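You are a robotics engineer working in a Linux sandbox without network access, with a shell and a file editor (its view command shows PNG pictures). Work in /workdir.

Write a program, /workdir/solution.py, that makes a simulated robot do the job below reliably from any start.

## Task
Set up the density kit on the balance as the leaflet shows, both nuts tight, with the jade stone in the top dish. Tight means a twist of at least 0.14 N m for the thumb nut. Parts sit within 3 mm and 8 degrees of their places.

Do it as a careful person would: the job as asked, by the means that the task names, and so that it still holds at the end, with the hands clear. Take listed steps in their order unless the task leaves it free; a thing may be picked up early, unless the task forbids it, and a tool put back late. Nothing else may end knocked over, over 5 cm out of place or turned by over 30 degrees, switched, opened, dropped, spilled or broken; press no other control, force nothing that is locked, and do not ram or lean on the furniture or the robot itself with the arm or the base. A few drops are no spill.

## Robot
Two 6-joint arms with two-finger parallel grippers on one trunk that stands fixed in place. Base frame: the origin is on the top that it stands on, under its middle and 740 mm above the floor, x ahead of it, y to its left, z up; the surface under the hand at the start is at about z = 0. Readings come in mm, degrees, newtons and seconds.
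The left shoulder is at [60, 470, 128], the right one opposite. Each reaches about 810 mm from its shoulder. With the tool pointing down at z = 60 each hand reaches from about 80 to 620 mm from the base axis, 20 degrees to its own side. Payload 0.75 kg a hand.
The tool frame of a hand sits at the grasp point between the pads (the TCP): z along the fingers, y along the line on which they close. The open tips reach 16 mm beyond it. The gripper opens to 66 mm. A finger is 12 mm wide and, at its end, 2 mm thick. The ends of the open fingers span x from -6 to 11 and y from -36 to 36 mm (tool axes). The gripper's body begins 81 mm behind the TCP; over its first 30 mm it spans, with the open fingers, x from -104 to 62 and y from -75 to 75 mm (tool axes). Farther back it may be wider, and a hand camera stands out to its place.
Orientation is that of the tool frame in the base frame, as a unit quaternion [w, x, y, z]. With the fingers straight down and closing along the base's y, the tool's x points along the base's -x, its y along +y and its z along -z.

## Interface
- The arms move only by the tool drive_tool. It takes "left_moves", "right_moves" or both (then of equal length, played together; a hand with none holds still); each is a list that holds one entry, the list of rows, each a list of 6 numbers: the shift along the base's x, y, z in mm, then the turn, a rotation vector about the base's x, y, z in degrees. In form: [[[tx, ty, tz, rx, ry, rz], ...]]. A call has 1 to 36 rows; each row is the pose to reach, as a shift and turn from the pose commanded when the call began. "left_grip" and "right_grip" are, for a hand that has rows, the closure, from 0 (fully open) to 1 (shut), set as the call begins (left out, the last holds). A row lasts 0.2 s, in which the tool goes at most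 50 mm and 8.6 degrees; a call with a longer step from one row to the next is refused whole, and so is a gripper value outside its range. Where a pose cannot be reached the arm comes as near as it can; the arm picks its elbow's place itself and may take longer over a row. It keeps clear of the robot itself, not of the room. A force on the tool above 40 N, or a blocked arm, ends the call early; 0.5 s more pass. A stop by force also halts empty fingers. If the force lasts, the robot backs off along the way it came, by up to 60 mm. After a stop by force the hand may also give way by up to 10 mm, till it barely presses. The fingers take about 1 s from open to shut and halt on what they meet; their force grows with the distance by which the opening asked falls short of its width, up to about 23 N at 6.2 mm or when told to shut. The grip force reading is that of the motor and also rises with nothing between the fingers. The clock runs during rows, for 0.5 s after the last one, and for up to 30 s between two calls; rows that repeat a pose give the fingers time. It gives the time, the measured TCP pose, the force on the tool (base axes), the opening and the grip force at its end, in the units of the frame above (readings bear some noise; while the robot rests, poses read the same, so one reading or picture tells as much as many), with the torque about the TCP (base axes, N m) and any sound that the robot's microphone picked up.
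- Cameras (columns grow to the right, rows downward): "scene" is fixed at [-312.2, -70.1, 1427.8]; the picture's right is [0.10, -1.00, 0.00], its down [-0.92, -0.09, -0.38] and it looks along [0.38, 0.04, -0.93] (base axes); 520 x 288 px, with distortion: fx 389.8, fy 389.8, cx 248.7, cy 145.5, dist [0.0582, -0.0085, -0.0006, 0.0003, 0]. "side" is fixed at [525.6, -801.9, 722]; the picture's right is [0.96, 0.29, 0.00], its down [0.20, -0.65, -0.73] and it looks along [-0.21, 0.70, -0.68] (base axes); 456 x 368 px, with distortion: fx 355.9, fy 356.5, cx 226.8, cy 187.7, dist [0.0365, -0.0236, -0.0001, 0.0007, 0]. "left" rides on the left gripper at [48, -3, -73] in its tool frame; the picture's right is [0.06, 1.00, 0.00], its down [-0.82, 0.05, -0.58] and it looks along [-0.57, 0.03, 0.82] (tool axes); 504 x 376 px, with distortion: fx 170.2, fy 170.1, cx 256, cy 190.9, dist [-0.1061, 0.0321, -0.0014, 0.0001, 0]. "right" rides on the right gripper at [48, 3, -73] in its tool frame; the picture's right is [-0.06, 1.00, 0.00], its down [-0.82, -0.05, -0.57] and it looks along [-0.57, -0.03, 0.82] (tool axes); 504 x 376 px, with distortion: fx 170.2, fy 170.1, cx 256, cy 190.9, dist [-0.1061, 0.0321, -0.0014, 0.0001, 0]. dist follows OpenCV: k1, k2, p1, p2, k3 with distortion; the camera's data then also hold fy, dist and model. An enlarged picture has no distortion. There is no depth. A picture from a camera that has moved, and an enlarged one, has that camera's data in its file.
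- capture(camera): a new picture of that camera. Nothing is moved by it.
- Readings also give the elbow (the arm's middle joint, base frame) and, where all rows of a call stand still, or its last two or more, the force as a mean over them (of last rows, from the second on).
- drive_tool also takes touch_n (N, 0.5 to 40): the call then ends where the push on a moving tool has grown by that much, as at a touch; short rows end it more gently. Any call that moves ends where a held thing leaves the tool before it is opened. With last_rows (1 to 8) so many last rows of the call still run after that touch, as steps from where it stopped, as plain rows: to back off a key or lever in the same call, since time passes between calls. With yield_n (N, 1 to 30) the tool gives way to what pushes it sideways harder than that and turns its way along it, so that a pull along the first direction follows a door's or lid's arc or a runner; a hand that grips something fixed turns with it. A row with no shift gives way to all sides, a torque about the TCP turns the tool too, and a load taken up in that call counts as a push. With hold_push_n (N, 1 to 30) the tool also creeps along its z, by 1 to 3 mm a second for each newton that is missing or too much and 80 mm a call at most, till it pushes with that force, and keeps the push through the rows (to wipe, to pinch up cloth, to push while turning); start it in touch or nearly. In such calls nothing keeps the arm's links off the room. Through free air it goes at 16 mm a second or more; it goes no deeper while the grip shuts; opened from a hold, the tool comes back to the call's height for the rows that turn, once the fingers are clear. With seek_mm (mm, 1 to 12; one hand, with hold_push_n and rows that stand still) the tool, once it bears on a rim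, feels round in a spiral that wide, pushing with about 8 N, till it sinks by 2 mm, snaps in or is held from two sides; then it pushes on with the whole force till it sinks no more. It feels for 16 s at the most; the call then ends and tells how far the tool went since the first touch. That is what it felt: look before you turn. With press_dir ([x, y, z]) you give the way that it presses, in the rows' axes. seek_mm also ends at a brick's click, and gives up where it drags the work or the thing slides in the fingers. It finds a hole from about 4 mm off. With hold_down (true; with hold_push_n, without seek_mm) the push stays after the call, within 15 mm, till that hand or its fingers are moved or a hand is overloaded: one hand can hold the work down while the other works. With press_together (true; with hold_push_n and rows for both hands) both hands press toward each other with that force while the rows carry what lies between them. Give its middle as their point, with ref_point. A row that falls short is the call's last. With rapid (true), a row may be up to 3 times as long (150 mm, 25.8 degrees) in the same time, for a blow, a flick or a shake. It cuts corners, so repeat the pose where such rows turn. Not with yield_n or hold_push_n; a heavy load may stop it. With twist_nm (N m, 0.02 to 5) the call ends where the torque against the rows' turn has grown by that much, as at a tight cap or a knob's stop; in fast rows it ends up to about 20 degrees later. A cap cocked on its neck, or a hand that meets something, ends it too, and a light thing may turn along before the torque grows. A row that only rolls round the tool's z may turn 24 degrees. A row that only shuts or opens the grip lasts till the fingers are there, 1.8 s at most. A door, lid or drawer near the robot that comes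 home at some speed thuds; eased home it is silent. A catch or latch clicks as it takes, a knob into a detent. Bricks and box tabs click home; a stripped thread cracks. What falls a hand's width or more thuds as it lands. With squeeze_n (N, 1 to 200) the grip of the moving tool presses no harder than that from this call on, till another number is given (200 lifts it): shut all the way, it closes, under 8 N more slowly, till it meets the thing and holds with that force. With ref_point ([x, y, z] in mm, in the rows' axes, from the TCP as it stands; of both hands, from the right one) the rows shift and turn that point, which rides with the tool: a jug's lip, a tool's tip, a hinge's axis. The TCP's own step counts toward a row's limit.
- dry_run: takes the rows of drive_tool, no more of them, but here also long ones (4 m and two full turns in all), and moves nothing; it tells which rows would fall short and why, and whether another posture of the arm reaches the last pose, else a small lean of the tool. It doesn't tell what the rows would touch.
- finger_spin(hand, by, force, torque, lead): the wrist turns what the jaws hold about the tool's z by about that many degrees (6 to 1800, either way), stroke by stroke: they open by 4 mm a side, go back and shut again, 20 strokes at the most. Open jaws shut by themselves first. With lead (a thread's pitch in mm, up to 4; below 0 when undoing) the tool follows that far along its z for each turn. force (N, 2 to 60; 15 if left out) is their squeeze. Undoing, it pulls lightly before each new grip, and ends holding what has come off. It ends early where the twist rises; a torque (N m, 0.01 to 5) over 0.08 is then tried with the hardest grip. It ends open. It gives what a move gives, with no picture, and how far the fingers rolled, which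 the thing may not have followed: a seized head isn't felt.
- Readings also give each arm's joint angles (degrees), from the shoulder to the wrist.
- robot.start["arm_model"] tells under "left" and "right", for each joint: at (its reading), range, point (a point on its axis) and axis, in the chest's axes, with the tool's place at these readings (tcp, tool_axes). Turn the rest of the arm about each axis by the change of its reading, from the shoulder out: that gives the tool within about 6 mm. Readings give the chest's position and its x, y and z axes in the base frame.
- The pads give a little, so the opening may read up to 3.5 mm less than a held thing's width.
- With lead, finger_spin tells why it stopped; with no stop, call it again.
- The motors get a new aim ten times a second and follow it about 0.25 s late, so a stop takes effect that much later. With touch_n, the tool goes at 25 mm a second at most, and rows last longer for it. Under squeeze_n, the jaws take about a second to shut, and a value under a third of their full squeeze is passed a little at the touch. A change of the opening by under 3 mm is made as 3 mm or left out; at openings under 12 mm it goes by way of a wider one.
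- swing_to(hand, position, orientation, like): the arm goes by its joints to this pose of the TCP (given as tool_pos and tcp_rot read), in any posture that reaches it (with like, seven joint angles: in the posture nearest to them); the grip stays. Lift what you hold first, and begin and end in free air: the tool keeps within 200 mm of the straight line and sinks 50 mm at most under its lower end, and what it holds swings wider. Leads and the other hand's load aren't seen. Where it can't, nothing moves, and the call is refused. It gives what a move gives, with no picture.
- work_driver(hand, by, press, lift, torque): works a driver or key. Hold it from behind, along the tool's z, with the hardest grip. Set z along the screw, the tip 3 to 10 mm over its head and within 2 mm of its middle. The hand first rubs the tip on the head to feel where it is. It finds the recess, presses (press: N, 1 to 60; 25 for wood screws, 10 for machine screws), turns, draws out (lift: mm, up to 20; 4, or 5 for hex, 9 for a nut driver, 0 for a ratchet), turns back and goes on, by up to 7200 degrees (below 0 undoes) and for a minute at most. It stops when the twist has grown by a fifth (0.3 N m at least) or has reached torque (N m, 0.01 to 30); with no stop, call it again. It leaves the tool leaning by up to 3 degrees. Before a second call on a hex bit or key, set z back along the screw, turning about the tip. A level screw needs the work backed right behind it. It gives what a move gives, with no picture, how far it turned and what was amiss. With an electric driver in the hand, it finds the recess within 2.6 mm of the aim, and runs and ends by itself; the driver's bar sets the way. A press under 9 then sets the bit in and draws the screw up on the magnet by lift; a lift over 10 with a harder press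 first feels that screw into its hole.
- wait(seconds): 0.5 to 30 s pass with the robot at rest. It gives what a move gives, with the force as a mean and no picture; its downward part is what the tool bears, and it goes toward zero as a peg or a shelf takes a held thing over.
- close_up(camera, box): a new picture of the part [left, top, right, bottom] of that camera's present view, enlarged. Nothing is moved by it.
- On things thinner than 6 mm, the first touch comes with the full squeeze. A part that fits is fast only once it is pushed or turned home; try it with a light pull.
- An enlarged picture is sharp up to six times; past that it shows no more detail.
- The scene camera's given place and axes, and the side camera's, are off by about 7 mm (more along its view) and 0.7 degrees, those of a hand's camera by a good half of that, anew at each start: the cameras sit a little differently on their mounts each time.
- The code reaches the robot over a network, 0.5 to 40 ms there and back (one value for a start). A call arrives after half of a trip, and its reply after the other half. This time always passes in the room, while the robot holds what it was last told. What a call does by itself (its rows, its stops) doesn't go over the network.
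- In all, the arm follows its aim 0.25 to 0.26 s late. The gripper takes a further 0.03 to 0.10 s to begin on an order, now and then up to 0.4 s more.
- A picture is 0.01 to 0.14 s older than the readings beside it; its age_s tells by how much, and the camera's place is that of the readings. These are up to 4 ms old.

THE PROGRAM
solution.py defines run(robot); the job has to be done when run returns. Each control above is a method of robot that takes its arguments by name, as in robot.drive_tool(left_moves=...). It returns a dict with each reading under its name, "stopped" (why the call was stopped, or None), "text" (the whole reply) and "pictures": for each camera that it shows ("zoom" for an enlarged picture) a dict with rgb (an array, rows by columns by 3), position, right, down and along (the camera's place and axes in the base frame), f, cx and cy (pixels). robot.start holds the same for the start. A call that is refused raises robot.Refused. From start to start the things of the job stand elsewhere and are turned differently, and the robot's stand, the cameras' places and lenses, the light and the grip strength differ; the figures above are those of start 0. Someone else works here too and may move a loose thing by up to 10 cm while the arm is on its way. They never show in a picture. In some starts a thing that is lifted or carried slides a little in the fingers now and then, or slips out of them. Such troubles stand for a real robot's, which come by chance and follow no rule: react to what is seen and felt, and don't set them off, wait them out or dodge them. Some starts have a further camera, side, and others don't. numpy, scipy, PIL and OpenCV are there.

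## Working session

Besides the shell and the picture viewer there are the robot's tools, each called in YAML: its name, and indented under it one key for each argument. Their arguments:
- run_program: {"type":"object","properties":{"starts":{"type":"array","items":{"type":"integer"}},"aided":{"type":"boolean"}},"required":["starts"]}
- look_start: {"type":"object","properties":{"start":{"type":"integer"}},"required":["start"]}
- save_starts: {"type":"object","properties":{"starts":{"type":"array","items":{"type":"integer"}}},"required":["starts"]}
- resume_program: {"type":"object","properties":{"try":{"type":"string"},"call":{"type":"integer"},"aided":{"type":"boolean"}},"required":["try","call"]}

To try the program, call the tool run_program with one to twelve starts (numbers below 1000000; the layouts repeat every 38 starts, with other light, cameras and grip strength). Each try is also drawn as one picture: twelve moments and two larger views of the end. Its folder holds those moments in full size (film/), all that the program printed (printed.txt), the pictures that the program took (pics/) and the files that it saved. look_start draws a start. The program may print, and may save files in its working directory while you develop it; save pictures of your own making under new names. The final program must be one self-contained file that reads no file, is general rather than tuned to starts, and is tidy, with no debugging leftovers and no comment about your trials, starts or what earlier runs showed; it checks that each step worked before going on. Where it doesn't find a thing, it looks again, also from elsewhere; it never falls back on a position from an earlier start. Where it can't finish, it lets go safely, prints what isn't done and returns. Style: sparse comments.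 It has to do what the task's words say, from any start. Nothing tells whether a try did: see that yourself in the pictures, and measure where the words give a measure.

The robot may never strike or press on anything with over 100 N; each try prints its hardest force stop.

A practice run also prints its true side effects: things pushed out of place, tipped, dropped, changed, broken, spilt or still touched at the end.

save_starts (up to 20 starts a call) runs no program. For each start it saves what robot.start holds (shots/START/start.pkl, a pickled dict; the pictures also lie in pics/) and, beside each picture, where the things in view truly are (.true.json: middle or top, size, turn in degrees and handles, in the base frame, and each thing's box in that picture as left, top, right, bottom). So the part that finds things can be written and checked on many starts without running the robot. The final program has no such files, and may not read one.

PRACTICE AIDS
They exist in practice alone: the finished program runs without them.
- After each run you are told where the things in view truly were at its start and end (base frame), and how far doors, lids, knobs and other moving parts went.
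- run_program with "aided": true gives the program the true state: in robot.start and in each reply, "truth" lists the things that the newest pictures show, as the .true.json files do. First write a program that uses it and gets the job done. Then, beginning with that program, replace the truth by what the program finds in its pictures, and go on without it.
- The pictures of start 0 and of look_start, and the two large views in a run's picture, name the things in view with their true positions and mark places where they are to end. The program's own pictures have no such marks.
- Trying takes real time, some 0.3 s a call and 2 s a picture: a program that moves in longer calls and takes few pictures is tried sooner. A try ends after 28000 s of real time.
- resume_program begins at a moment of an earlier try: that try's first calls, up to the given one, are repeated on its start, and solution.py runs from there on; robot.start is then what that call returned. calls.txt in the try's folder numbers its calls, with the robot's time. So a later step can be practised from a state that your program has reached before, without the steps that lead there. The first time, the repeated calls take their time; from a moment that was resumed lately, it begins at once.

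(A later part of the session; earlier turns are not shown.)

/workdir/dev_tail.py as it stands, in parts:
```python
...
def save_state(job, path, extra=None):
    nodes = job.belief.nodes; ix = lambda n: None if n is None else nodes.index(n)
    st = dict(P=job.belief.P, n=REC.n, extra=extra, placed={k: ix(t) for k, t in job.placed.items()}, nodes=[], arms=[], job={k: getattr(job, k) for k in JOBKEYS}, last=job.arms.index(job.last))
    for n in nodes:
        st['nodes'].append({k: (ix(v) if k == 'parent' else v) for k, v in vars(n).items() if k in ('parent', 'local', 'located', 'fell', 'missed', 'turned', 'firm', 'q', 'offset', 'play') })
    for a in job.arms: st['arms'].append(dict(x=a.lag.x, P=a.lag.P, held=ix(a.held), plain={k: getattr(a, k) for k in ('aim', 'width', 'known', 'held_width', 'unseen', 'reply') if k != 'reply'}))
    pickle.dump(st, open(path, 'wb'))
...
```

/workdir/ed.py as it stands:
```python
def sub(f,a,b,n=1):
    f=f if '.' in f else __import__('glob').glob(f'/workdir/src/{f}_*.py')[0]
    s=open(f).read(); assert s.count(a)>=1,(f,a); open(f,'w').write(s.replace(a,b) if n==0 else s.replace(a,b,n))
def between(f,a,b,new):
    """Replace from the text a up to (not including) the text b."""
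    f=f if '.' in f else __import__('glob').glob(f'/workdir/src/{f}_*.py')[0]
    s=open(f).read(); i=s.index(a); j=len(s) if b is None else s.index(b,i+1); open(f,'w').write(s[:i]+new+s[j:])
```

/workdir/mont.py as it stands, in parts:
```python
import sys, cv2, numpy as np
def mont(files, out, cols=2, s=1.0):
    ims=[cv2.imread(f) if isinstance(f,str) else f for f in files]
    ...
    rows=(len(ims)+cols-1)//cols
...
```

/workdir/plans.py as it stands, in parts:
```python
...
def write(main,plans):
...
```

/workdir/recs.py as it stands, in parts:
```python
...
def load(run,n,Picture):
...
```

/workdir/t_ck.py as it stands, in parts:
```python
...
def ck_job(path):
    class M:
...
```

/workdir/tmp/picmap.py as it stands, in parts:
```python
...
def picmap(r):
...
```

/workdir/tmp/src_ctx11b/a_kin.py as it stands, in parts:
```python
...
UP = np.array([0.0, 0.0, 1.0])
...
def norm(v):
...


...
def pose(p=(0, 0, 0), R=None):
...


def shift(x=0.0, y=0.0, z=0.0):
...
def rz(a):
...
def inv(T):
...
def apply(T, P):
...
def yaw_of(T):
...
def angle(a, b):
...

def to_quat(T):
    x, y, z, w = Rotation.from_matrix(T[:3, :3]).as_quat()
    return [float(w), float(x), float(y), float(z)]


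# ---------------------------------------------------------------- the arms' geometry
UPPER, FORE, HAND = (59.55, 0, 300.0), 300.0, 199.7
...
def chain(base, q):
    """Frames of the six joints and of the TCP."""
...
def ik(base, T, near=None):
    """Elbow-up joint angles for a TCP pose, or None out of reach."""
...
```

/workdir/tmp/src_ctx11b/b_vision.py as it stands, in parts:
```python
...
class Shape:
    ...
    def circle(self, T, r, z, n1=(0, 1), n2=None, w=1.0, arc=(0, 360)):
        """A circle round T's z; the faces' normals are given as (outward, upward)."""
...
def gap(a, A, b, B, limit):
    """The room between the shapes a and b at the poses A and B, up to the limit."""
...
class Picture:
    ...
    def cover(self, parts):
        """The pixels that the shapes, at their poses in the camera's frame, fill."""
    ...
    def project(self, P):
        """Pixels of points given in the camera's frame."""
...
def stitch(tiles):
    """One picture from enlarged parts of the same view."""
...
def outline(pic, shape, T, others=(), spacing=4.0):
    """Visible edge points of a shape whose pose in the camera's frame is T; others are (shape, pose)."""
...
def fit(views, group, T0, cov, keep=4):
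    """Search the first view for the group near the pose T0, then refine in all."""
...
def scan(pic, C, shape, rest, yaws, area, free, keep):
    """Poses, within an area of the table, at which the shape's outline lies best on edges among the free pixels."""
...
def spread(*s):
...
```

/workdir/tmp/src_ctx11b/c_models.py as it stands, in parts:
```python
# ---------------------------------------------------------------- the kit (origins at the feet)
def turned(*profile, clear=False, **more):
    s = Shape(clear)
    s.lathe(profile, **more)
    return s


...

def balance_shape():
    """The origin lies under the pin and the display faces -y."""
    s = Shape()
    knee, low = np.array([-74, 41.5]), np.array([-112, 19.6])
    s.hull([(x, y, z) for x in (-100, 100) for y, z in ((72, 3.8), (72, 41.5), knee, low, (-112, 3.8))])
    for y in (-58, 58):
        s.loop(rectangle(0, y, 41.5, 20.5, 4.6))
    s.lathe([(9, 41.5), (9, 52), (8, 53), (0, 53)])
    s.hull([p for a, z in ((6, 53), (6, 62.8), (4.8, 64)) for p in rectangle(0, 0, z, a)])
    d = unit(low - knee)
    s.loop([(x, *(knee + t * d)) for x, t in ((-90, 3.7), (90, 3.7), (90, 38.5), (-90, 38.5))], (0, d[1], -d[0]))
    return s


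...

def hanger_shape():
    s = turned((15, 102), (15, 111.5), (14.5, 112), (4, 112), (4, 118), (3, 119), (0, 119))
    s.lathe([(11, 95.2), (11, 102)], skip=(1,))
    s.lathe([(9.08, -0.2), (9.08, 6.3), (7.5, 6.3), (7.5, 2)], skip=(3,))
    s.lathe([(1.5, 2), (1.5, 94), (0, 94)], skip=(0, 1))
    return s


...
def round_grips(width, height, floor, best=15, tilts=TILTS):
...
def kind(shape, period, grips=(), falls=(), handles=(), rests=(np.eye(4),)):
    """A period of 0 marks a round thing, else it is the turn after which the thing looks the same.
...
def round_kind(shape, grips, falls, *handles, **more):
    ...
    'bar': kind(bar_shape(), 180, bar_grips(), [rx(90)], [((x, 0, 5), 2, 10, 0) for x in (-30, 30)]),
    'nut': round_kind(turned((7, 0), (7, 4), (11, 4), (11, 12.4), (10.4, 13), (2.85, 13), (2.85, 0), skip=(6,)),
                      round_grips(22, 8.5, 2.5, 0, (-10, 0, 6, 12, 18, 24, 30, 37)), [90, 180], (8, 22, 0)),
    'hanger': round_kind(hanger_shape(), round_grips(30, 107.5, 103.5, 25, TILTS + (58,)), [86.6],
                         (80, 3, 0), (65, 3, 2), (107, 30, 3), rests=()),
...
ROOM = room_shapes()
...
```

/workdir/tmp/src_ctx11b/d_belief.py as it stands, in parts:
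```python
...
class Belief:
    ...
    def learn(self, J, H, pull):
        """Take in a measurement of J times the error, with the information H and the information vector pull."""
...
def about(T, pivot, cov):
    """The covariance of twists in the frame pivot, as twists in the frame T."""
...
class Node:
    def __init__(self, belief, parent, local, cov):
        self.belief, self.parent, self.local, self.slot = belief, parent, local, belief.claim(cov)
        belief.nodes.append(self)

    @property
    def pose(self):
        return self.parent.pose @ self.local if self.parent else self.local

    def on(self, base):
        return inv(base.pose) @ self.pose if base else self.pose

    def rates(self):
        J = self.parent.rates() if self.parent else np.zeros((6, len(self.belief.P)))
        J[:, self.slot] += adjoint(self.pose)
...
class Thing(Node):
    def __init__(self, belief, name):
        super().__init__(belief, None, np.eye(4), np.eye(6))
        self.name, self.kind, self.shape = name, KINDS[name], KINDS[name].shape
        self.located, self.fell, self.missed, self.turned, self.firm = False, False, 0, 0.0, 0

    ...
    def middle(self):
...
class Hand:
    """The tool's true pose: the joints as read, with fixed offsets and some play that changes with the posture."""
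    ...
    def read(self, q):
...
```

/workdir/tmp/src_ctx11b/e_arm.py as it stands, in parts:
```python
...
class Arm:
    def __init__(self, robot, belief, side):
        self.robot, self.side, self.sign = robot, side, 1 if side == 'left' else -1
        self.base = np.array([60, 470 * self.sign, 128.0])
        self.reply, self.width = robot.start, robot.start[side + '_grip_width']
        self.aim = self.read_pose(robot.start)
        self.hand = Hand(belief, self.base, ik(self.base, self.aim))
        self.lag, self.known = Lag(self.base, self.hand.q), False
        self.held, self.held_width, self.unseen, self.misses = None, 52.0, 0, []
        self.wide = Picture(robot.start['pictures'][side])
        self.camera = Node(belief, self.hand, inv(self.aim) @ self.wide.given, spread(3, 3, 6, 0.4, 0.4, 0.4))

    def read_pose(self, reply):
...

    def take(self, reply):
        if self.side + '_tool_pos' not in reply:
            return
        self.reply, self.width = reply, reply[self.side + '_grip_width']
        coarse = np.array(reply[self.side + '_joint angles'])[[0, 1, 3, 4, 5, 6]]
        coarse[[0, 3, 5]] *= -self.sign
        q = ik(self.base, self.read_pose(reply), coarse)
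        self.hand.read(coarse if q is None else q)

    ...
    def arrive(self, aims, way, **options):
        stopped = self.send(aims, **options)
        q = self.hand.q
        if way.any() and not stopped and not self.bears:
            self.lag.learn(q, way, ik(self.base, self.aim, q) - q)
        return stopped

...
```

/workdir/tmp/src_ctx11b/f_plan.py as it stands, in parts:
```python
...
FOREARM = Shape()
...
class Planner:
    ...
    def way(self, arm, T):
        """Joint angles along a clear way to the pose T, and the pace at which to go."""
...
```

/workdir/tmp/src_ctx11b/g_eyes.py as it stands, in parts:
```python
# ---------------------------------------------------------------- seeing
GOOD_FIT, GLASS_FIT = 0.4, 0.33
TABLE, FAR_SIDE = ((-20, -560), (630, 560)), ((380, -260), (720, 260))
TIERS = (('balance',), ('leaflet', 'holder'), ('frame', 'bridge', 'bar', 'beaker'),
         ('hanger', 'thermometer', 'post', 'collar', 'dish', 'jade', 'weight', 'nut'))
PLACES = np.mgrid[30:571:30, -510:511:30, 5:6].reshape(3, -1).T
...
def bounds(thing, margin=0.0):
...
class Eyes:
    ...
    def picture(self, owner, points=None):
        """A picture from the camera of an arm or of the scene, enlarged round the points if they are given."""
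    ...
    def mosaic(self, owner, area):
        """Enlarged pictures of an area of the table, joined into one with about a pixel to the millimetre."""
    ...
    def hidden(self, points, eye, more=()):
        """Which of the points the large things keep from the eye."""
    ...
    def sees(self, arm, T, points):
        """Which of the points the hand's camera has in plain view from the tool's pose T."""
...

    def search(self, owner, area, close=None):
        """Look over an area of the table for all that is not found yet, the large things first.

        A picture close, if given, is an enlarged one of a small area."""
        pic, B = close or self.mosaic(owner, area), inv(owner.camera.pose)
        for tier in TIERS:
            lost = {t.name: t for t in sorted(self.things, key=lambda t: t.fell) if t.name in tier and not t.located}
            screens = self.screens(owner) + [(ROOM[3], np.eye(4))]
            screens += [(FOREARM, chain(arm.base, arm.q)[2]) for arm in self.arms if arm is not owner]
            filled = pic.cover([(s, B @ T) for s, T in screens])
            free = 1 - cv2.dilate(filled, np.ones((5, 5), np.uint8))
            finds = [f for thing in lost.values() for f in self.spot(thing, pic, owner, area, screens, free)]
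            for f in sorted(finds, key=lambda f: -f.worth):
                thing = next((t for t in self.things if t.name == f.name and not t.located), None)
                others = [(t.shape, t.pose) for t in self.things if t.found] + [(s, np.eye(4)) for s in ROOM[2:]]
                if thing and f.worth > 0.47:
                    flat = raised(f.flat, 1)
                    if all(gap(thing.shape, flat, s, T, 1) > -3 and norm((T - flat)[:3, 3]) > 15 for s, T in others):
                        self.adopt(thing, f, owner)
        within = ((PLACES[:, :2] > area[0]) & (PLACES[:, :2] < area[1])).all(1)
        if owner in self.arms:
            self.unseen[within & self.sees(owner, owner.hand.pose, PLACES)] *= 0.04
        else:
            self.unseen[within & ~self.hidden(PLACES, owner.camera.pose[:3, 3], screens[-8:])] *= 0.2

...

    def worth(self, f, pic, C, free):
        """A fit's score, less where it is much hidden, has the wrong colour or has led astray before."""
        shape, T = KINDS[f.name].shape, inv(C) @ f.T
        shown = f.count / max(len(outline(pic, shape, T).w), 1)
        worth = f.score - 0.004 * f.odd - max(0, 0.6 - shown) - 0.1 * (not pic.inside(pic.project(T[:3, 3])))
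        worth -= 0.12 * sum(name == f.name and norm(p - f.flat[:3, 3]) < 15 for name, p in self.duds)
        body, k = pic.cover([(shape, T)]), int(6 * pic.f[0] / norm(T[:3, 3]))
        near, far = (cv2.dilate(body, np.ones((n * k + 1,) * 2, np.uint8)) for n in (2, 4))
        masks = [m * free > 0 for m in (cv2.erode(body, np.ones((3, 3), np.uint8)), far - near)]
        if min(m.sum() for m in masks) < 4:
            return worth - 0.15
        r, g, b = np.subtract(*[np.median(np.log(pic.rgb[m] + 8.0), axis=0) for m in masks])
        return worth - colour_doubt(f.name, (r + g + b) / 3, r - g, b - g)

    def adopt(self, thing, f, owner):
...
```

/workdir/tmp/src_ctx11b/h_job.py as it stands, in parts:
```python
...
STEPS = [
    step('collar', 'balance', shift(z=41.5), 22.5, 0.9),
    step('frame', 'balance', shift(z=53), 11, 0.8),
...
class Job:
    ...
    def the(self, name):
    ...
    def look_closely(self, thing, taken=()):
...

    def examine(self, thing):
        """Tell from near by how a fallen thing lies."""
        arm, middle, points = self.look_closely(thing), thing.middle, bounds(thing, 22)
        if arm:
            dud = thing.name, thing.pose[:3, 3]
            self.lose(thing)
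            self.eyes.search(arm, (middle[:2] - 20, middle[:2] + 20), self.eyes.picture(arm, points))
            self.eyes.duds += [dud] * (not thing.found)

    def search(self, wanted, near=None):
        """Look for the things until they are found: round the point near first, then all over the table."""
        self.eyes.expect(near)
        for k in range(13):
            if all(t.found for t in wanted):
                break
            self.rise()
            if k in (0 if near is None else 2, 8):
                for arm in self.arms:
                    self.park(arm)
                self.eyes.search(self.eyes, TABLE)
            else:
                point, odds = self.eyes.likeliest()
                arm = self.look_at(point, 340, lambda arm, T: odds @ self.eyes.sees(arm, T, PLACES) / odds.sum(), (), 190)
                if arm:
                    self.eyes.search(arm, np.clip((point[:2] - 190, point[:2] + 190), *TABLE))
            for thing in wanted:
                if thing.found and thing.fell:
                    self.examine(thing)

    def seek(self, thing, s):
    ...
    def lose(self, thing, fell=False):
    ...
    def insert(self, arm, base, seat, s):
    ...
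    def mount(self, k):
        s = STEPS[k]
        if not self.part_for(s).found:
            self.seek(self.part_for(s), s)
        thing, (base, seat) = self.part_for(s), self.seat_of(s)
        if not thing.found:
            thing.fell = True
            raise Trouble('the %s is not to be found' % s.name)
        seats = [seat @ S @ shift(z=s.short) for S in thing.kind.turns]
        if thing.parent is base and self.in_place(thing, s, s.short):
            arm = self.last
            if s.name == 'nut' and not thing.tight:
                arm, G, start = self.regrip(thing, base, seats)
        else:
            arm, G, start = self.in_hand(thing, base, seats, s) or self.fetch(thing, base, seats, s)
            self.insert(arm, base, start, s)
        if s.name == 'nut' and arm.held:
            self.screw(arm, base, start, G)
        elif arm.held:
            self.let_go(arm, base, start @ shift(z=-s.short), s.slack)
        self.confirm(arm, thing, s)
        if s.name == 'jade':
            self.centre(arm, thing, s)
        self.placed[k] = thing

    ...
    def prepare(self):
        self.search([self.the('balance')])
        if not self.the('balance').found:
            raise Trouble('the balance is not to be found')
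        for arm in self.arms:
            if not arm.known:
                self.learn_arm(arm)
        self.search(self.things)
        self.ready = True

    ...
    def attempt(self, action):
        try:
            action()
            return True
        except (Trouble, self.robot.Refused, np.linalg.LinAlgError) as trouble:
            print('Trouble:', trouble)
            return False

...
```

```bash
cd /workdir; cat t_ck.py | head -30; cat build.py; cat dev.py | head -20; cat ed.py
```

```text
exec(open('t_plan.py').read().split("if __name__")[0])
def ck_job(path):
    class M:
        Refused=KeyError
        start=pickle.load(open(os.path.dirname(path)+'/start.pkl','rb'))
    i=int(path.split('start')[1].split('/')[0])%38
    job=mock_job(i if i<20 else 0); load_state(job,path); return job
if __name__=='__main__':
    job=ck_job(sys.argv[1]); k0=job.left_to_do()[0]
    print([(t.name,t.pose[:2,3].round(0).tolist(),round(yaw_of(t.pose))) for t in job.things if t.parent is None])
    for name in('holds','stopover','meeting'):
        def w(*a,f=getattr(job.plan,name),name=name):
            r=f(*a)
            if name=='holds': print(name,sorted((round(c,1),k[0].side[0],k[1]) for k,(c,_) in r.items())[:8].__repr__().replace('np.float64',''))
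            if name=='stopover': print(name,r[0])
            return r
        setattr(job.plan,name,w)
    print(job.part_for(STEPS[k0]).pose)
    try: job.mount(k0)
    except Trouble as e: print(e)
    print(job.txt)
import sys,glob
def core(): return ''.join(open(f).read() for f in sorted(glob.glob('/workdir/src/*.py')))
if __name__=='__main__':
    if sys.argv[1]=='final': src=core()
    else:
        res=repr('/workdir/runs/'+sys.argv[2]) if len(sys.argv)>2 and sys.argv[2]!='-' else 'None'
        src='import faulthandler; faulthandler.dump_traceback_later(9000, exit=True)\n'+core()+open('dev_tail.py').read()+f'\nRESUME={res}\nARGS={sys.argv[3:]!r}\n'+open(sys.argv[1]).read()
    compile(src,'solution.py','exec'); open('/workdir/solution.py','w').write(src); print('built',len(src.split('\n')),'lines')
import pickle,glob,sys,os,time
for _f in ['a_kin','b_vision']: exec(open(f'/workdir/src/{_f}.py').read())
from mont import mont
np.set_printoptions(precision=2,suppress=True,linewidth=190)
def shots(run): return [e for e in pickle.load(open(f'/workdir/runs/{run}/log.pkl','rb'))['log'] if e['kind']=='shot']
def draw(pic,os_,txt='',s=2,crop=None,gain=1.0):
    im=cv2.resize(cv2.cvtColor(pic.rgb,cv2.COLOR_RGB2BGR),None,fx=s,fy=s,interpolation=cv2.INTER_CUBIC)
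    if gain!=1: im=np.clip(im*float(gain),0,255).astype(np.uint8)
    for k,o in enumerate(os_):
        for u in o.u: cv2.circle(im,tuple(int(round(a)) for a in ((u+.5)*s-.5)*8),6,[(0,0,255),(0,255,0),(255,255,0),(255,0,255),(0,255,255)][k%5],-1,cv2.LINE_AA,3)
    cv2.putText(im,str(txt),(4,16),0,0.55,(0,255,255),1,cv2.LINE_AA)
    return im
def ray(pic,u):
    K=np.array([[pic.f[0],0,pic.c[0]],[0,pic.f[1],pic.c[1]],[0,0,1]])
    v=cv2.undistortPointsIter(np.array(u,float).reshape(-1,1,2),K,pic.dist,None,None,(3,100,1e-8)).reshape(-1,2)
    return np.c_[v,np.ones(len(v))]
MOUNT={'left':None}
def finger_shape(s=1):
    # rough finger, inner face at y=0, outward is +y*s
    F=Shape()
def sub(f,a,b,n=1):
    f=f if '.' in f else __import__('glob').glob(f'/workdir/src/{f}_*.py')[0]
    s=open(f).read(); assert s.count(a)>=1,(f,a); open(f,'w').write(s.replace(a,b) if n==0 else s.replace(a,b,n))
def between(f,a,b,new):
    """Replace from the text a up to (not including) the text b."""
    f=f if '.' in f else __import__('glob').glob(f'/workdir/src/{f}_*.py')[0]
    s=open(f).read(); i=s.index(a); j=len(s) if b is None else s.index(b,i+1); open(f,'w').write(s[:i]+new+s[j:])
```

```bash
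cd /workdir; cat > t_ex.py <<'E'
exec(open('t_ck.py').read().split("\nif __name__=='__main__':\n    job=ck")[0])
import json
sys.path.insert(0,'tmp'); from picmap import picmap
def cases(runs=None,names=None):
    for r in sorted(glob.glob('runs/034_*')):
        r=os.path.basename(r)
        if '42' in r or runs and r[-2:] not in runs: continue
        m=picmap(r)[0]; L=open(f'runs/{r}/log.txt').read().split('\n'); C={c[0]:c for c in pickle.load(open(f'runs/{r}/calls.pkl','rb'))}
        cks=sorted(glob.glob(f'runs/{r}/ck_*'),key=lambda f:int(f[:-4].split('_')[-1]))
        for i,l in enumerate(L):
            if ' examine ' in l and (not names or l.split()[-1] in names):
                j=next((j for j in range(i+1,min(i+12,len(L))) if 'searched' in L[j]),None)
                if j is None: continue
                n,name,side=int(L[j].split()[0]),l.split()[-1],L[j].split()[3]
                p=next(np.array(re.search(r'\[(.*?)\]',x)[1].split(),float) for x in L[i:j] if 'look_at>' in x)
                job=ck_job([f for f in cks if int(f[:-4].split('_')[-1])<n][-1])
                for a in job.arms:
                    k=max(k for k in C if k<=n and a.side+'_tool_pos' in C[k][3]); Arm.take(a,C[k][3])
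                d=json.load(open(m[n][:-3]+'json')); d['rgb']=cv2.imread(m[n])[...,::-1]
                th=next((t for t in job.things if t.name==name and not t.located),None) or next(t for t in job.things if t.name==name and t not in job.placed.values())
                job.lose(th,True); arm=job.arms[side=='right']; arm.held=None
                yield r[-2:],n,job,th,arm,p,Picture(d),'FOUND' in L[j-1]
if __name__=='__main__':
    for r,n,job,th,arm,p,pic,ok in cases(names=sys.argv[1].split(',')):
        ALL=[]; sp=job.eyes.spot
        def spot(*a,**k): x=list(sp(*a,**k)); ALL.extend(x); return x
        job.eyes.spot=spot; t=time.time()
        job.eyes.search(arm,(p[:2]-20,p[:2]+20),pic)
        A=sorted([f for f in ALL if f.name==th.name],key=lambda f:-f.worth)[:3]
        print(r,n,th.name,'was',ok,'now',th.found,' | '.join('w%.2f s%.2f lean%.0f z%.0f'%(f.worth,f.score,angle(f.T[:3,2],UP),(f.T-f.flat)[2,3]) for f in A),'%.0fs'%(time.time()-t),flush=True)
E
timeout 550 python3 t_ex.py nut,post,dish,jade 2>&1 | tail -50
```

```text
41 515 post was True now True w0.59 s0.60 lean89 z-2 | w0.50 s0.54 lean89 z0 | w0.45 s0.47 lean90 z-2 2s
43 514 post was False now False w0.38 s0.38 lean90 z-1 | w0.36 s0.36 lean89 z-2 | w0.31 s0.35 lean89 z-7 2s
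43 694 post was False now False w0.46 s0.49 lean89 z6 | w0.43 s0.45 lean89 z3 | w0.35 s0.38 lean90 z6 2s
43 725 post was False now False w0.33 s0.34 lean90 z-0 | w0.32 s0.33 lean90 z2 | w0.30 s0.30 lean70 z2 3s
46 547 post was True now True w0.62 s0.63 lean89 z-2 | w0.59 s0.63 lean89 z-4 | w0.50 s0.56 lean89 z-2 1s
46 612 post was True now True w0.71 s0.74 lean89 z-3 | w0.71 s0.72 lean89 z-4 | w0.69 s0.70 lean69 z-5 1s
46 1014 nut was True now True w0.67 s0.67 lean0 z1 | w0.66 s0.66 lean0 z-0 | w0.66 s0.67 lean0 z-0 1s
46 1242 dish was True now True w0.65 s0.65 lean0 z1 | w0.64 s0.65 lean0 z1 | w0.64 s0.65 lean0 z1 4s
46 1303 jade was True now True w0.67 s0.68 lean0 z1 | w0.67 s0.67 lean0 z1 | w0.66 s0.67 lean0 z1 1s
47 723 nut was True now True w0.51 s0.51 lean1 z-1 | w0.51 s0.52 lean1 z-1 | w0.51 s0.51 lean1 z-1 2s
47 1063 dish was False now False w0.32 s0.52 lean90 z-0 | w0.27 s0.48 lean90 z2 | w0.17 s0.38 lean90 z-6 2s
50 363 post was True now True w0.54 s0.59 lean89 z-4 | w0.48 s0.49 lean90 z-7 | w0.43 s0.46 lean69 z-7 2s
50 808 nut was False now False w0.37 s0.38 lean90 z-1 | w0.35 s0.36 lean91 z1 | w0.34 s0.37 lean90 z8 1s
50 958 nut was False now False w0.23 s0.23 lean90 z-0 | w0.21 s0.21 lean0 z-1 | w0.20 s0.21 lean90 z-1 1s
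50 1288 nut was False now False w0.37 s0.37 lean90 z-0 | w0.35 s0.37 lean90 z5 | w0.32 s0.32 lean90 z-1 1s
50 1308 nut was False now False w0.26 s0.29 lean90 z-1 | w0.25 s0.26 lean90 z3 | w0.24 s0.27 lean90 z-0 1s
51 941 post was True now True w0.61 s0.62 lean89 z-4 | w0.58 s0.62 lean89 z-7 | w0.50 s0.52 lean90 z-4 1s
51 1344 nut was True now True w0.65 s0.65 lean0 z-3 | w0.64 s0.64 lean0 z-2 | w0.64 s0.66 lean0 z-2 1s
51 1583 jade was True now True w0.61 s0.63 lean0 z1 | w0.61 s0.61 lean0 z1 | w0.61 s0.61 lean0 z1 1s
53 549 post was False now False w0.37 s0.40 lean89 z9 | w0.31 s0.32 lean70 z-4 | w0.31 s0.33 lean89 z5 2s
53 596 post was False now False w0.30 s0.30 lean89 z1 | w0.29 s0.29 lean89 z2 | w0.27 s0.29 lean89 z-0 2s
53 652 post was False now False w0.36 s0.38 lean89 z3 | w0.33 s0.36 lean89 z-1 | w0.31 s0.33 lean88 z1 3s
53 665 post was False now False w0.38 s0.39 lean89 z-1 | w0.36 s0.38 lean89 z3 | w0.35 s0.40 lean91 z0 2s
53 724 post was False now False w0.34 s0.50 lean89 z1 | w0.25 s0.26 lean70 z1 | w0.25 s0.26 lean69 z3 2s
53 882 post was False now False w0.35 s0.36 lean88 z2 | w0.34 s0.51 lean89 z1 | w0.30 s0.48 lean89 z2 2s
53 916 post was False now False w0.40 s0.42 lean69 z-5 | w0.36 s0.39 lean89 z1 | w0.36 s0.39 lean90 z3 2s
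55 325 post was True now True w0.58 s0.59 lean89 z-3 | w0.55 s0.59 lean89 z-3 | w0.40 s0.40 lean90 z-1 3s
55 639 nut was False now False w0.44 s0.45 lean0 z-1 | w0.42 s0.42 lean1 z1 | w0.42 s0.44 lean0 z1 2s
55 668 nut was False now False w0.45 s0.47 lean0 z-1 | w0.45 s0.46 lean0 z-1 | w0.45 s0.46 lean0 z-1 2s
55 793 nut was False now False w0.34 s0.36 lean90 z7 | w0.26 s0.27 lean90 z1 | w0.24 s0.25 lean0 z3 1s
57 685 nut was True now True w0.70 s0.71 lean180 z-7 | w0.69 s0.70 lean180 z-7 | w0.69 s0.70 lean180 z-7 2s
57 797 nut was True now True w0.68 s0.70 lean180 z-7 | w0.68 s0.69 lean180 z-7 | w0.67 s0.69 lean180 z-7 2s
57 831 nut was False now True w0.53 s0.54 lean0 z-3 | w0.53 s0.53 lean0 z-3 | w0.52 s0.53 lean180 z-3 2s
57 859 nut was True now True w0.73 s0.74 lean180 z-6 | w0.72 s0.73 lean180 z-6 | w0.72 s0.74 lean180 z-6 2s
```

```bash
cd /workdir; cat > tmp/e1.py <<'E'
exec(open('t_ex.py').read().split("\nif __name__=='__main__':\n    for r,n")[0])
ims=[]
for r,n,job,th,arm,p,pic,ok in cases(['57'],['nut']):
    C=arm.camera.pose; T=shift(*p[:2])@th.kind.falls[1]
    f=fit([(pic,C,[])],[(th.shape,np.eye(4))],T,about(T,pose(T[:3,3]),spread(4,4,.3,.3,.3,.01)))
    o=outline(pic,th.shape,inv(C)@f.T,spacing=8); u=pic.project(apply(inv(C),f.T[:3,3])).astype(int)
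    im=cv2.resize(pic.rgb[...,::-1].copy(),None,fx=4,fy=4,interpolation=cv2.INTER_CUBIC)
    for v in o.u: cv2.circle(im,tuple(int(a) for a in (v+.5)*4-.5),2,(0,0,255),-1)
    ims.append(im[4*u[1]-190:4*u[1]+190,4*u[0]-190:4*u[0]+190]); print(f.score,f.T[:3,3],pic.f/norm(C[:3,3]-f.T[:3,3]))
from mont import mont
mont(ims,'tmp/a.png',4)
E
python3 tmp/e1.py
```

```text
0.5431275644400804 [ 159.92 -260.33   12.96] [2.81 2.81]
0.5384929760103747 [ 159.99 -260.33   12.95] [2.83 2.83]
0.4798026227937531 [ 91.23 119.68  12.96] [2.73 2.73]
0.5896846500575206 [ 91.   120.5   12.98] [2.96 2.96]
```

View /workdir/tmp/a.png

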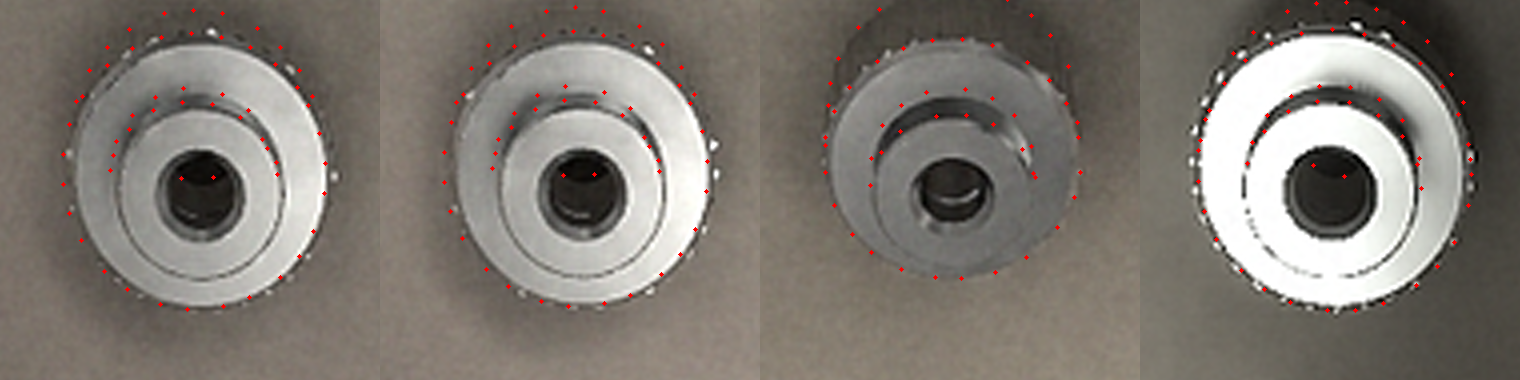

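```bash
cd /workdir; cp -r src tmp/src_ctx12_pre; cat > tmp/ed12.py <<'E'
import sys; sys.path.insert(0,'/workdir')
from ed import *
# start posture nearly stretched
sub('e',"self.hand = Hand(belief, self.base, ik(self.base, self.aim))","self.hand = Hand(belief, self.base, self.read_joints(robot.start))")
sub('e','''    @property
    def q(self):''','''    def read_joints(self, reply):
        """The joint angles, refined from the finer reading of the pose unless the arm is stretched."""
        coarse = np.array(reply[self.side + '_joint angles'])[[0, 1, 3, 4, 5, 6]]
        coarse[[0, 3, 5]] *= -self.sign
        q = ik(self.base, self.read_pose(reply), coarse)
        return coarse if q is None else q

    @property
    def q(self):''')
between('e',"    def take(self, reply):","    @property\n    def gripping",'''    def take(self, reply):
        if self.side + '_tool_pos' in reply:
            self.reply, self.width = reply, reply[self.side + '_grip_width']
            self.hand.read(self.read_joints(reply))

''')
sub('e','''        q = self.hand.q
        if way.any() and not stopped and not self.bears:
            self.lag.learn(q, way, ik(self.base, self.aim, q) - q)''','''        q = self.hand.q
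        aimed = ik(self.base, self.aim, q)
        if way.any() and aimed is not None and not stopped and not self.bears:
            self.lag.learn(q, way, aimed - q)''')
sub('a','''def to_quat(T):
    x, y, z, w = Rotation.from_matrix(T[:3, :3]).as_quat()
    return [float(w), float(x), float(y), float(z)]


''','')
# the nut's underside
sub('c','''def hanger_shape():''','''def nut_shape():
    s = turned((7, 0), (7, 4), (11, 4), (11, 12.4), (10.4, 13), (2.85, 13), (2.85, 0), skip=(6,))
    for r, z in ((3.5, 0), (7, 0), (10.4, 4)):
        s.circle(np.eye(4), r, z, (0, -1), w=1.4)
    return s


def hanger_shape():''')
between('c',"    'nut': round_kind(","    'hanger': round_kind","""    'nut': round_kind(nut_shape(), round_grips(22, 8.5, 2.5, 0, (-10, 0, 6, 12, 18, 24, 30, 37)), [90, 180], (8, 22, 0)),
""")
E
python3 tmp/ed12.py; grep -n to_quat src/*.py *.py | head -3; timeout 550 python3 t_ex.py nut 2>&1 | tail -50
```

```text
exp_common.py:12:        s.r=s.robot.swing_to(hand=s.h,position=list(map(float,T[:3,3])),orientation=to_quat(T)); s.cmd=T
solution.py:101:def to_quat(T):
46 1014 nut was True now True w0.67 s0.67 lean0 z1 | w0.66 s0.66 lean0 z-0 | w0.66 s0.67 lean0 z-0 2s
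47 723 nut was True now True w0.51 s0.51 lean1 z-1 | w0.51 s0.52 lean1 z-1 | w0.51 s0.51 lean1 z-1 2s
50 808 nut was False now False w0.39 s0.40 lean90 z-1 | w0.38 s0.39 lean90 z-3 | w0.37 s0.38 lean90 z-1 1s
50 958 nut was False now False w0.21 s0.21 lean0 z-1 | w0.20 s0.20 lean180 z-1 | w0.18 s0.18 lean180 z-2 2s
50 1288 nut was False now False w0.38 s0.39 lean90 z-2 | w0.37 s0.37 lean90 z-0 | w0.35 s0.37 lean90 z5 1s
50 1308 nut was False now False w0.21 s0.21 lean0 z-0 | w0.19 s0.19 lean180 z-0 | w0.18 s0.19 lean0 z-2 1s
51 1344 nut was True now True w0.65 s0.65 lean0 z-3 | w0.64 s0.64 lean0 z-2 | w0.64 s0.66 lean0 z-2 2s
55 639 nut was False now False w0.44 s0.45 lean0 z-1 | w0.42 s0.42 lean1 z1 | w0.42 s0.44 lean0 z1 3s
55 668 nut was False now False w0.45 s0.47 lean0 z-1 | w0.45 s0.46 lean0 z-1 | w0.45 s0.46 lean0 z-1 3s
55 793 nut was False now False w0.34 s0.36 lean90 z7 | w0.26 s0.27 lean90 z1 | w0.24 s0.25 lean0 z3 1s
57 685 nut was True now True w0.61 s0.61 lean180 z-4 | w0.60 s0.61 lean180 z2 | w0.59 s0.60 lean180 z-4 2s
57 797 nut was True now True w0.63 s0.64 lean180 z1 | w0.63 s0.64 lean180 z1 | w0.63 s0.64 lean180 z0 2s
57 831 nut was False now True w0.56 s0.56 lean180 z-0 | w0.55 s0.56 lean180 z-1 | w0.55 s0.56 lean180 z-0 2s
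57 859 nut was True now True w0.69 s0.69 lean180 z1 | w0.68 s0.68 lean180 z1 | w0.68 s0.68 lean180 z1 2s
```

```bash
cd /workdir; cat > tmp/ed13.py <<'E'
import sys; sys.path.insert(0,'/workdir')
from ed import *
between('g',"    def search(self, owner, area, close=None):","    def worth(self, f","""    def blockers(self, owner):
        arms = [(FOREARM, chain(arm.base, arm.q)[2]) for arm in self.arms if arm is not owner]
        return self.screens(owner) + [(ROOM[3], np.eye(4))] + arms

    def search(self, owner, area):
        \"\"\"Look over an area for all that is not found yet, the large things first.\"\"\"
        pic = self.mosaic(owner, area)
        for tier in TIERS:
            self.identify([t for t in self.things if t.name in tier and not t.located], pic, owner, area)
        self.identify([t for t in self.things if t.fell and not t.located], pic, owner, area, DECK)
        within = ((PLACES[:, :2] > area[0]) & (PLACES[:, :2] < area[1])).all(1)
        if owner in self.arms:
            self.unseen[within & self.sees(owner, owner.hand.pose, PLACES)] *= 0.04
        else:
            self.unseen[within & ~self.hidden(PLACES, owner.camera.pose[:3, 3], self.blockers(owner))] *= 0.2

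    def identify(self, lost, pic, owner, area, level=0.0, close=False):
        \"\"\"Take the best fits of the lost things, on the table or at the level of the balance's deck, for those things.\"\"\"
        balance, B, screens = self.things[0], inv(owner.camera.pose), self.blockers(owner)
        filled = pic.cover([(s, B @ T) for s, T in screens if not level or s is not balance.shape])
        if level:
            filled |= 1 - pic.cover([(balance.shape, B @ balance.pose)])
            area = np.clip([f(bounds(balance)[:, :2], axis=0) for f in (np.min, np.max)], *area)
        if np.ptp(area, axis=0).min() < 10:
            return
        free = 1 - cv2.dilate(filled, np.ones((5, 5), np.uint8))
        kinds = {t.name: t for t in sorted(lost, key=lambda t: t.fell)}
        finds = [f for thing in kinds.values() for f in self.spot(thing, pic, owner, area, screens, free, level, close)]
        for f in sorted(finds, key=lambda f: -f.worth):
            thing = next((t for t in lost if t.name == f.name and not t.located), None)
            others = [(t.shape, t.pose) for t in self.things if t.found] + [(s, np.eye(4)) for s in ROOM[2:]]
            # The post's straight edges match much else.
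            if thing and f.worth > (FAIR_FIND if not close or f.name == 'post' else GOOD_FIT + 0.01):
                flat = raised(f.flat, 1)
                if all(gap(thing.shape, flat, s, T, 1) > -3 and norm((T - flat)[:3, 3]) > 15 for s, T in others):
                    thing.fell = kinds[f.name].fell
                    thing.doubtful = not close and bool(thing.kind.grips) and (thing.fell or f.worth < SURE_FIND)
                    self.adopt(thing, f, owner)

    def spot(self, thing, pic, owner, area, screens, free, level, close):
        \"\"\"Fits of that kind of thing at rest on the level, each with its worth.\"\"\"
        K, C = thing.kind, owner.camera.pose
        doubt = np.sqrt(np.diag(self.belief.doubt(owner.camera)))
        depth, lean = np.clip(2 * doubt[:3].max(), 4, 12), np.clip(doubt[3:].max(), 0.8, 4)
        for rest in (raised(R, level) for R in K.rests + K.falls * thing.fell):
            period = K.period if abs(rest[2, 2]) > 0.99 else 360
            within, yaws = (FAR_SIDE, (-120, -60)) if thing.name == 'leaflet' else (area, (0, period))
            poses, step, turn_step = scan(pic, C, K.shape, rest, yaws, within, free, 5 if period else 8)
            cov = spread(step / 2 + 3, step / 2 + 3, depth, lean, lean, turn_step / 1.5 if period else 0.01)
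            for T, propped in product(poses, (False, True)[:1 + (close and thing.fell and period > 0)]):
                wider = propped * spread(3, 3, 7, 11, 11, 5)
                f = fit([(pic, C, screens)], [(K.shape, np.eye(4))], T, about(T, pose(T[:3, 3]), cov + wider), 2)
                if f and f.count > 11:
                    upright = f.T @ inv(rest)
                    f.name, f.period = thing.name, period
                    f.flat = f.T if propped else shift(*upright[:2, 3]) @ rz(yaw_of(upright)) @ rest
                    f.worth = self.worth(f, pic, C, free) - 0.08 * propped
                    yield f

""")
sub('g',"GOOD_FIT, GLASS_FIT = 0.4, 0.33","GOOD_FIT, GLASS_FIT, FAIR_FIND, SURE_FIND = 0.4, 0.33, 0.47, 0.58")
sub('c',"def balance_shape():","def balance_shape():")
sub('c',"def turned(*profile","DECK = 41.5\n\n\ndef turned(*profile")
s=open('/workdir/src/c_models.py').read(); s=s.replace("41.5","DECK").replace("DECK = DECK","DECK = 41.5"); open('/workdir/src/c_models.py','w').write(s)
sub('h',"shift(z=41.5)","shift(z=DECK)")
sub('d',"        self.located, self.fell, self.missed, self.turned, self.firm = False, False, 0, 0.0, 0","        self.located, self.doubtful, self.fell = False, False, False\n        self.missed, self.turned, self.firm = 0, 0.0, 0")
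between('h',"    def examine(self, thing):","    def search(self, wanted",'''    def examine(self, thing):
        """Tell from near by whether it truly is the thing, and how it lies."""
        middle, points, taken, thing.doubtful = thing.middle, bounds(thing, 22), [], False
        level = DECK * (bounds(thing)[:, 2].min() > DECK / 2)
        for _ in range(2):
            thing.located = True
            arm = self.look_closely(thing, taken)
            if not arm:
                return
            taken.append(arm.hand.pose)
            self.lose(thing)
            self.eyes.identify([thing], self.eyes.picture(arm, points), arm, (middle[:2] - 20, middle[:2] + 20), level, True)
            if thing.found:
                return
        self.eyes.duds.append((thing.name, thing.pose[:3, 3]))

''')
sub('h','''            for thing in wanted:
                if thing.found and thing.fell:
                    self.examine(thing)
''','''            for thing in self.things:
                if thing.found and thing.doubtful and all(arm.known for arm in self.arms):
                    self.examine(thing)
''')
sub('h','''        if not thing.found:
            thing.fell = True
''','''        if not thing.found:
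            thing.fell, self.eyes.duds = True, []
''')
sub('h','''        self.search(self.things)
        self.ready''','''        self.examine_doubtful()
        self.search(self.things)
        self.ready''')
sub('h','''            for thing in self.things:
                if thing.found and thing.doubtful and all(arm.known for arm in self.arms):
                    self.examine(thing)
''','''            self.examine_doubtful()
''')
sub('h','''    def search(self, wanted''','''    def examine_doubtful(self):
        for thing in self.things:
            if thing.found and thing.doubtful and all(arm.known for arm in self.arms):
                self.examine(thing)

    def search(self, wanted''')
sub('h',"        except (Trouble, self.robot.Refused, np.linalg.LinAlgError) as trouble:","        except Exception as trouble:")
sub('dev_tail.py',"'located', 'fell',","'located', 'doubtful', 'fell',")
sub('t_ex.py',"job.eyes.search(arm,(p[:2]-20,p[:2]+20),pic)","job.eyes.identify([th],pic,arm,(p[:2]-20,p[:2]+20),0,True)")
E
python3 tmp/ed13.py; grep -n "DECK" src/c_models.py; timeout 570 python3 t_ex.py post,bridge,bar,frame,beaker 2>&1 | tail -50
```

```text
4:DECK = 41.5
20:    knee, low = np.array([-74, DECK]), np.array([-112, 19.6])
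21:    s.hull([(x, y, z) for x in (-100, 100) for y, z in ((72, 3.8), (72, DECK), knee, low, (-112, 3.8))])
23:        s.loop(rectangle(0, y, DECK, 20.5, 4.6))
24:    s.lathe([(9, DECK), (9, 52), (8, 53), (0, 53)])
41 251 bridge was True now True w0.57 s0.58 lean179 z-1 | w0.49 s0.57 lean179 z0 | w0.40 s0.50 lean177 z0 5s
41 515 post was True now True w0.59 s0.60 lean89 z-2 | w0.55 s0.63 lean90 z0 | w0.50 s0.54 lean89 z0 4s
41 797 bar was True now True w0.80 s0.80 lean0 z-2 | w0.73 s0.81 lean1 z0 | w0.67 s0.78 lean3 z0 1s
43 134 frame was True now True w0.58 s0.58 lean0 z-0 | w0.50 s0.58 lean0 z0 | w0.31 s0.43 lean1 z0 2s
43 514 post was False now True w0.57 s0.69 lean88 z0 | w0.44 s0.55 lean89 z0 | w0.38 s0.38 lean90 z-1 3s
43 694 post was False now False w0.46 s0.49 lean89 z6 | w0.43 s0.45 lean89 z3 | w0.35 s0.38 lean90 z6 3s
43 725 post was False now False w0.33 s0.34 lean90 z-0 | w0.32 s0.33 lean90 z2 | w0.30 s0.30 lean70 z2 4s
46 274 bridge was True now True w0.67 s0.68 lean0 z0 | w0.59 s0.67 lean0 z0 | w0.31 s0.32 lean179 z5 5s
46 547 post was True now True w0.62 s0.63 lean89 z-2 | w0.59 s0.63 lean89 z-4 | w0.58 s0.68 lean84 z0 3s
46 612 post was True now True w0.74 s0.84 lean92 z0 | w0.71 s0.74 lean89 z-3 | w0.71 s0.72 lean89 z-4 2s
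47 270 bridge was True now True w0.64 s0.64 lean0 z-1 | w0.56 s0.64 lean0 z0 | w0.30 s0.30 lean0 z-1 5s
50 363 post was True now True w0.54 s0.59 lean89 z-4 | w0.52 s0.62 lean94 z0 | w0.51 s0.61 lean85 z0 3s
50 537 bar was True now True w0.66 s0.66 lean1 z0 | w0.49 s0.60 lean1 z0 | w0.33 s0.41 lean2 z0 2s
51 174 frame was True now True w0.66 s0.67 lean0 z-1 | w0.59 s0.67 lean0 z0 | w0.50 s0.63 lean0 z0 2s
51 745 beaker was True now True w0.56 s0.57 lean89 z-2 | w0.50 s0.50 lean89 z-0 | w0.50 s0.59 lean86 z0 2s
51 803 beaker was True now True w0.63 s0.63 lean0 z-1 | w0.61 s0.63 lean0 z-1 | w0.60 s0.63 lean0 z-1 2s
51 941 post was True now True w0.61 s0.62 lean89 z-4 | w0.61 s0.72 lean75 z0 | w0.59 s0.67 lean91 z0 3s
53 549 post was False now False w0.37 s0.40 lean89 z9 | w0.32 s0.55 lean86 z0 | w0.31 s0.32 lean70 z-4 3s
53 596 post was False now False w0.30 s0.30 lean89 z1 | w0.29 s0.29 lean89 z2 | w0.27 s0.29 lean89 z-0 4s
53 652 post was False now False w0.36 s0.38 lean89 z3 | w0.33 s0.36 lean89 z-1 | w0.31 s0.33 lean88 z1 4s
53 665 post was False now False w0.38 s0.39 lean89 z-1 | w0.36 s0.38 lean89 z3 | w0.35 s0.40 lean91 z0 3s
53 724 post was False now False w0.34 s0.50 lean89 z1 | w0.25 s0.26 lean70 z1 | w0.25 s0.26 lean69 z3 4s
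53 882 post was False now False w0.35 s0.36 lean88 z2 | w0.34 s0.51 lean89 z1 | w0.30 s0.48 lean89 z2 4s
53 916 post was False now False w0.40 s0.42 lean69 z-5 | w0.36 s0.39 lean89 z1 | w0.36 s0.39 lean90 z3 3s
55 94 frame was True now True w0.77 s0.77 lean0 z-1 | w0.69 s0.77 lean0 z0 | w0.66 s0.77 lean0 z0 2s
55 325 post was True now True w0.58 s0.59 lean89 z-3 | w0.55 s0.59 lean89 z-3 | w0.48 s0.56 lean89 z0 4s
55 430 bar was True now True w0.82 s0.82 lean0 z-0 | w0.75 s0.83 lean1 z0 | w0.72 s0.83 lean1 z0 2s
57 99 frame was True now True w0.73 s0.73 lean0 z-1 | w0.65 s0.73 lean0 z0 | w0.39 s0.53 lean15 z0 2s
57 317 bridge was True now True w0.71 s0.72 lean180 z-1 | w0.65 s0.72 lean180 z-1 | w0.62 s0.70 lean179 z0 5s
57 457 beaker was True now True w0.69 s0.70 lean180 z1 | w0.69 s0.69 lean0 z0 | w0.68 s0.70 lean180 z1 1s
```

```bash
cd /workdir; cat > tmp/ed14.py <<'E'
import sys; sys.path.insert(0,'/workdir')
from ed import *
sub('g',"for f in sorted(finds, key=lambda f: -f.worth):","for f in sorted(finds, key=lambda f: (f.propped, -f.worth - 0.02 * (f.flat[2, 2] > 0.9))):")
sub('g',"f.name, f.period = thing.name, period","f.name, f.period, f.propped = thing.name, period, propped")
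E
python3 tmp/ed14.py
cat > tmp/e2.py <<'E'
exec(open('t_ex.py').read().split("\nif __name__=='__main__':\n    for r,n")[0])
r=sys.argv[1]; name=sys.argv[2]; lo,hi=int(sys.argv[3]),int(sys.argv[4])
m=picmap(r)[0]; L=open(f'runs/{r}/log.txt').read().split('\n'); C={c[0]:c for c in pickle.load(open(f'runs/{r}/calls.pkl','rb'))}
cks=sorted(glob.glob(f'runs/{r}/ck_*'),key=lambda f:int(f[:-4].split('_')[-1]))
for i,l in enumerate(L):
    if ' searched ' in l and lo<=int(l.split()[0])<=hi:
        n,side=int(l.split()[0]),l.split()[3]; ns=[]
        while n-len(ns) in m: ns.append(n-len(ns))
        if len(ns)<2: continue
        job=ck_job([f for f in cks if int(f[:-4].split('_')[-1])<n][-1])
        for a in job.arms:
            k=max(k for k in C if k<=n and a.side+'_tool_pos' in C[k][3]); Arm.take(a,C[k][3]); a.held=None
        tiles=[]
        for k in ns[::-1]:
            d=json.load(open(m[k][:-3]+'json')); d['rgb']=cv2.imread(m[k])[...,::-1]; tiles.append(d)
        pic=Picture(stitch(tiles)); th=job.the(name); job.lose(th,True)
        owner=job.eyes if side=='scene' else job.arms[side=='right']
        area=TABLE
        if side!='scene':
            p=next(np.array(re.search(r'\[(.*?)\]',x)[1].split(),float) for x in L[i::-1] if 'look_at>' in x); area=np.clip((p[:2]-190,p[:2]+190),*TABLE)
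        ALL=[]; sp=job.eyes.spot
        def spot(*a,**k): x=list(sp(*a,**k)); ALL.extend(x); return x
        job.eyes.spot=spot; t=time.time()
        job.eyes.identify([th],pic,owner,area,DECK)
        A=sorted(ALL,key=lambda f:-f.worth)[:3]
        print(n,side,th.found,' | '.join('w%.2f s%.2f lean%.0f %s'%(f.worth,f.score,angle(f.T[:3,2],UP),f.T[:3,3].round(0)) for f in A),'%.0fs'%(time.time()-t),flush=True)
        cv2.imwrite('tmp/mos%d.png'%n,pic.rgb[...,::-1])
E
grep DROPPING runs/034_start53/log.txt; grep -i "post" runs/034_start53/printed.txt | tail -3; timeout 500 python3 tmp/e2.py 034_start53 post 500 640
```

```text
  53   214 DROPPING collar at [ 223. -209.   50.] low 45
 191   580 DROPPING weight at [ 305. -205.   51.] low 45
 432  1187 DROPPING post at [310.   5. 266.] low 227
Trouble: the post is not to be found
Trouble: the post is not to be found
Trouble: the post is not to be found
513 scene True w0.61 s0.61 lean89 [334. -16.  45.] | w0.60 s0.60 lean69 [307.  54.  43.] | w0.56 s0.56 lean69 [344. -83.  46.] 1s
519 left True w0.53 s0.57 lean69 [346. -59.  41.] | w0.53 s0.53 lean89 [345. -14.  44.] | w0.48 s0.48 lean91 [ 338. -100.   48.] 2s
526 right False  0s
531 left False  0s
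540 right False  0s
546 right True w0.50 s0.51 lean69 [404.  24.  43.] | w0.47 s0.48 lean90 [310. -80.  43.] | w0.47 s0.48 lean90 [313.  -7.  43.] 2s
558 right False w0.32 s0.49 lean89 [343.  53.  50.] | w0.29 s0.45 lean90 [345.  54.  48.] | w0.29 s0.48 lean90 [340.  54.  52.] 2s
575 scene True w0.62 s0.62 lean89 [334. -16.  45.] | w0.58 s0.58 lean69 [307.  54.  43.] | w0.55 s0.56 lean69 [344. -83.  46.] 1s
581 right True w0.51 s0.52 lean69 [ 344. -110.   43.] | w0.49 s0.49 lean90 [311. -37.  44.] | w0.47 s0.48 lean90 [312. -29.  44.] 1s
587 right False  0s
593 right False  0s
604 left False  0s
610 left False  0s
627 scene True w0.62 s0.62 lean89 [334. -16.  45.] | w0.58 s0.58 lean69 [307.  54.  43.] | w0.57 s0.58 lean69 [344. -83.  46.] 1s
633 right False w0.41 s0.44 lean89 [ 423. -155.   42.] | w0.39 s0.43 lean89 [ 508. -137.   45.] | w0.39 s0.42 lean90 [ 508. -141.   43.] 3s
640 left False  0s
```

```bash
cd /workdir; python3 - <<'E'
import cv2
from mont import mont
a=[cv2.imread('tmp/mos%d.png'%n) for n in (513,519,546)]
print([x.shape for x in a])
a=[cv2.resize(x,None,fx=700/max(x.shape),fy=700/max(x.shape)) for x in a]
mont(a,'tmp/a.png',3)
E
```

```text
[(830, 1504, 3), (457, 889, 3), (507, 751, 3)]
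```

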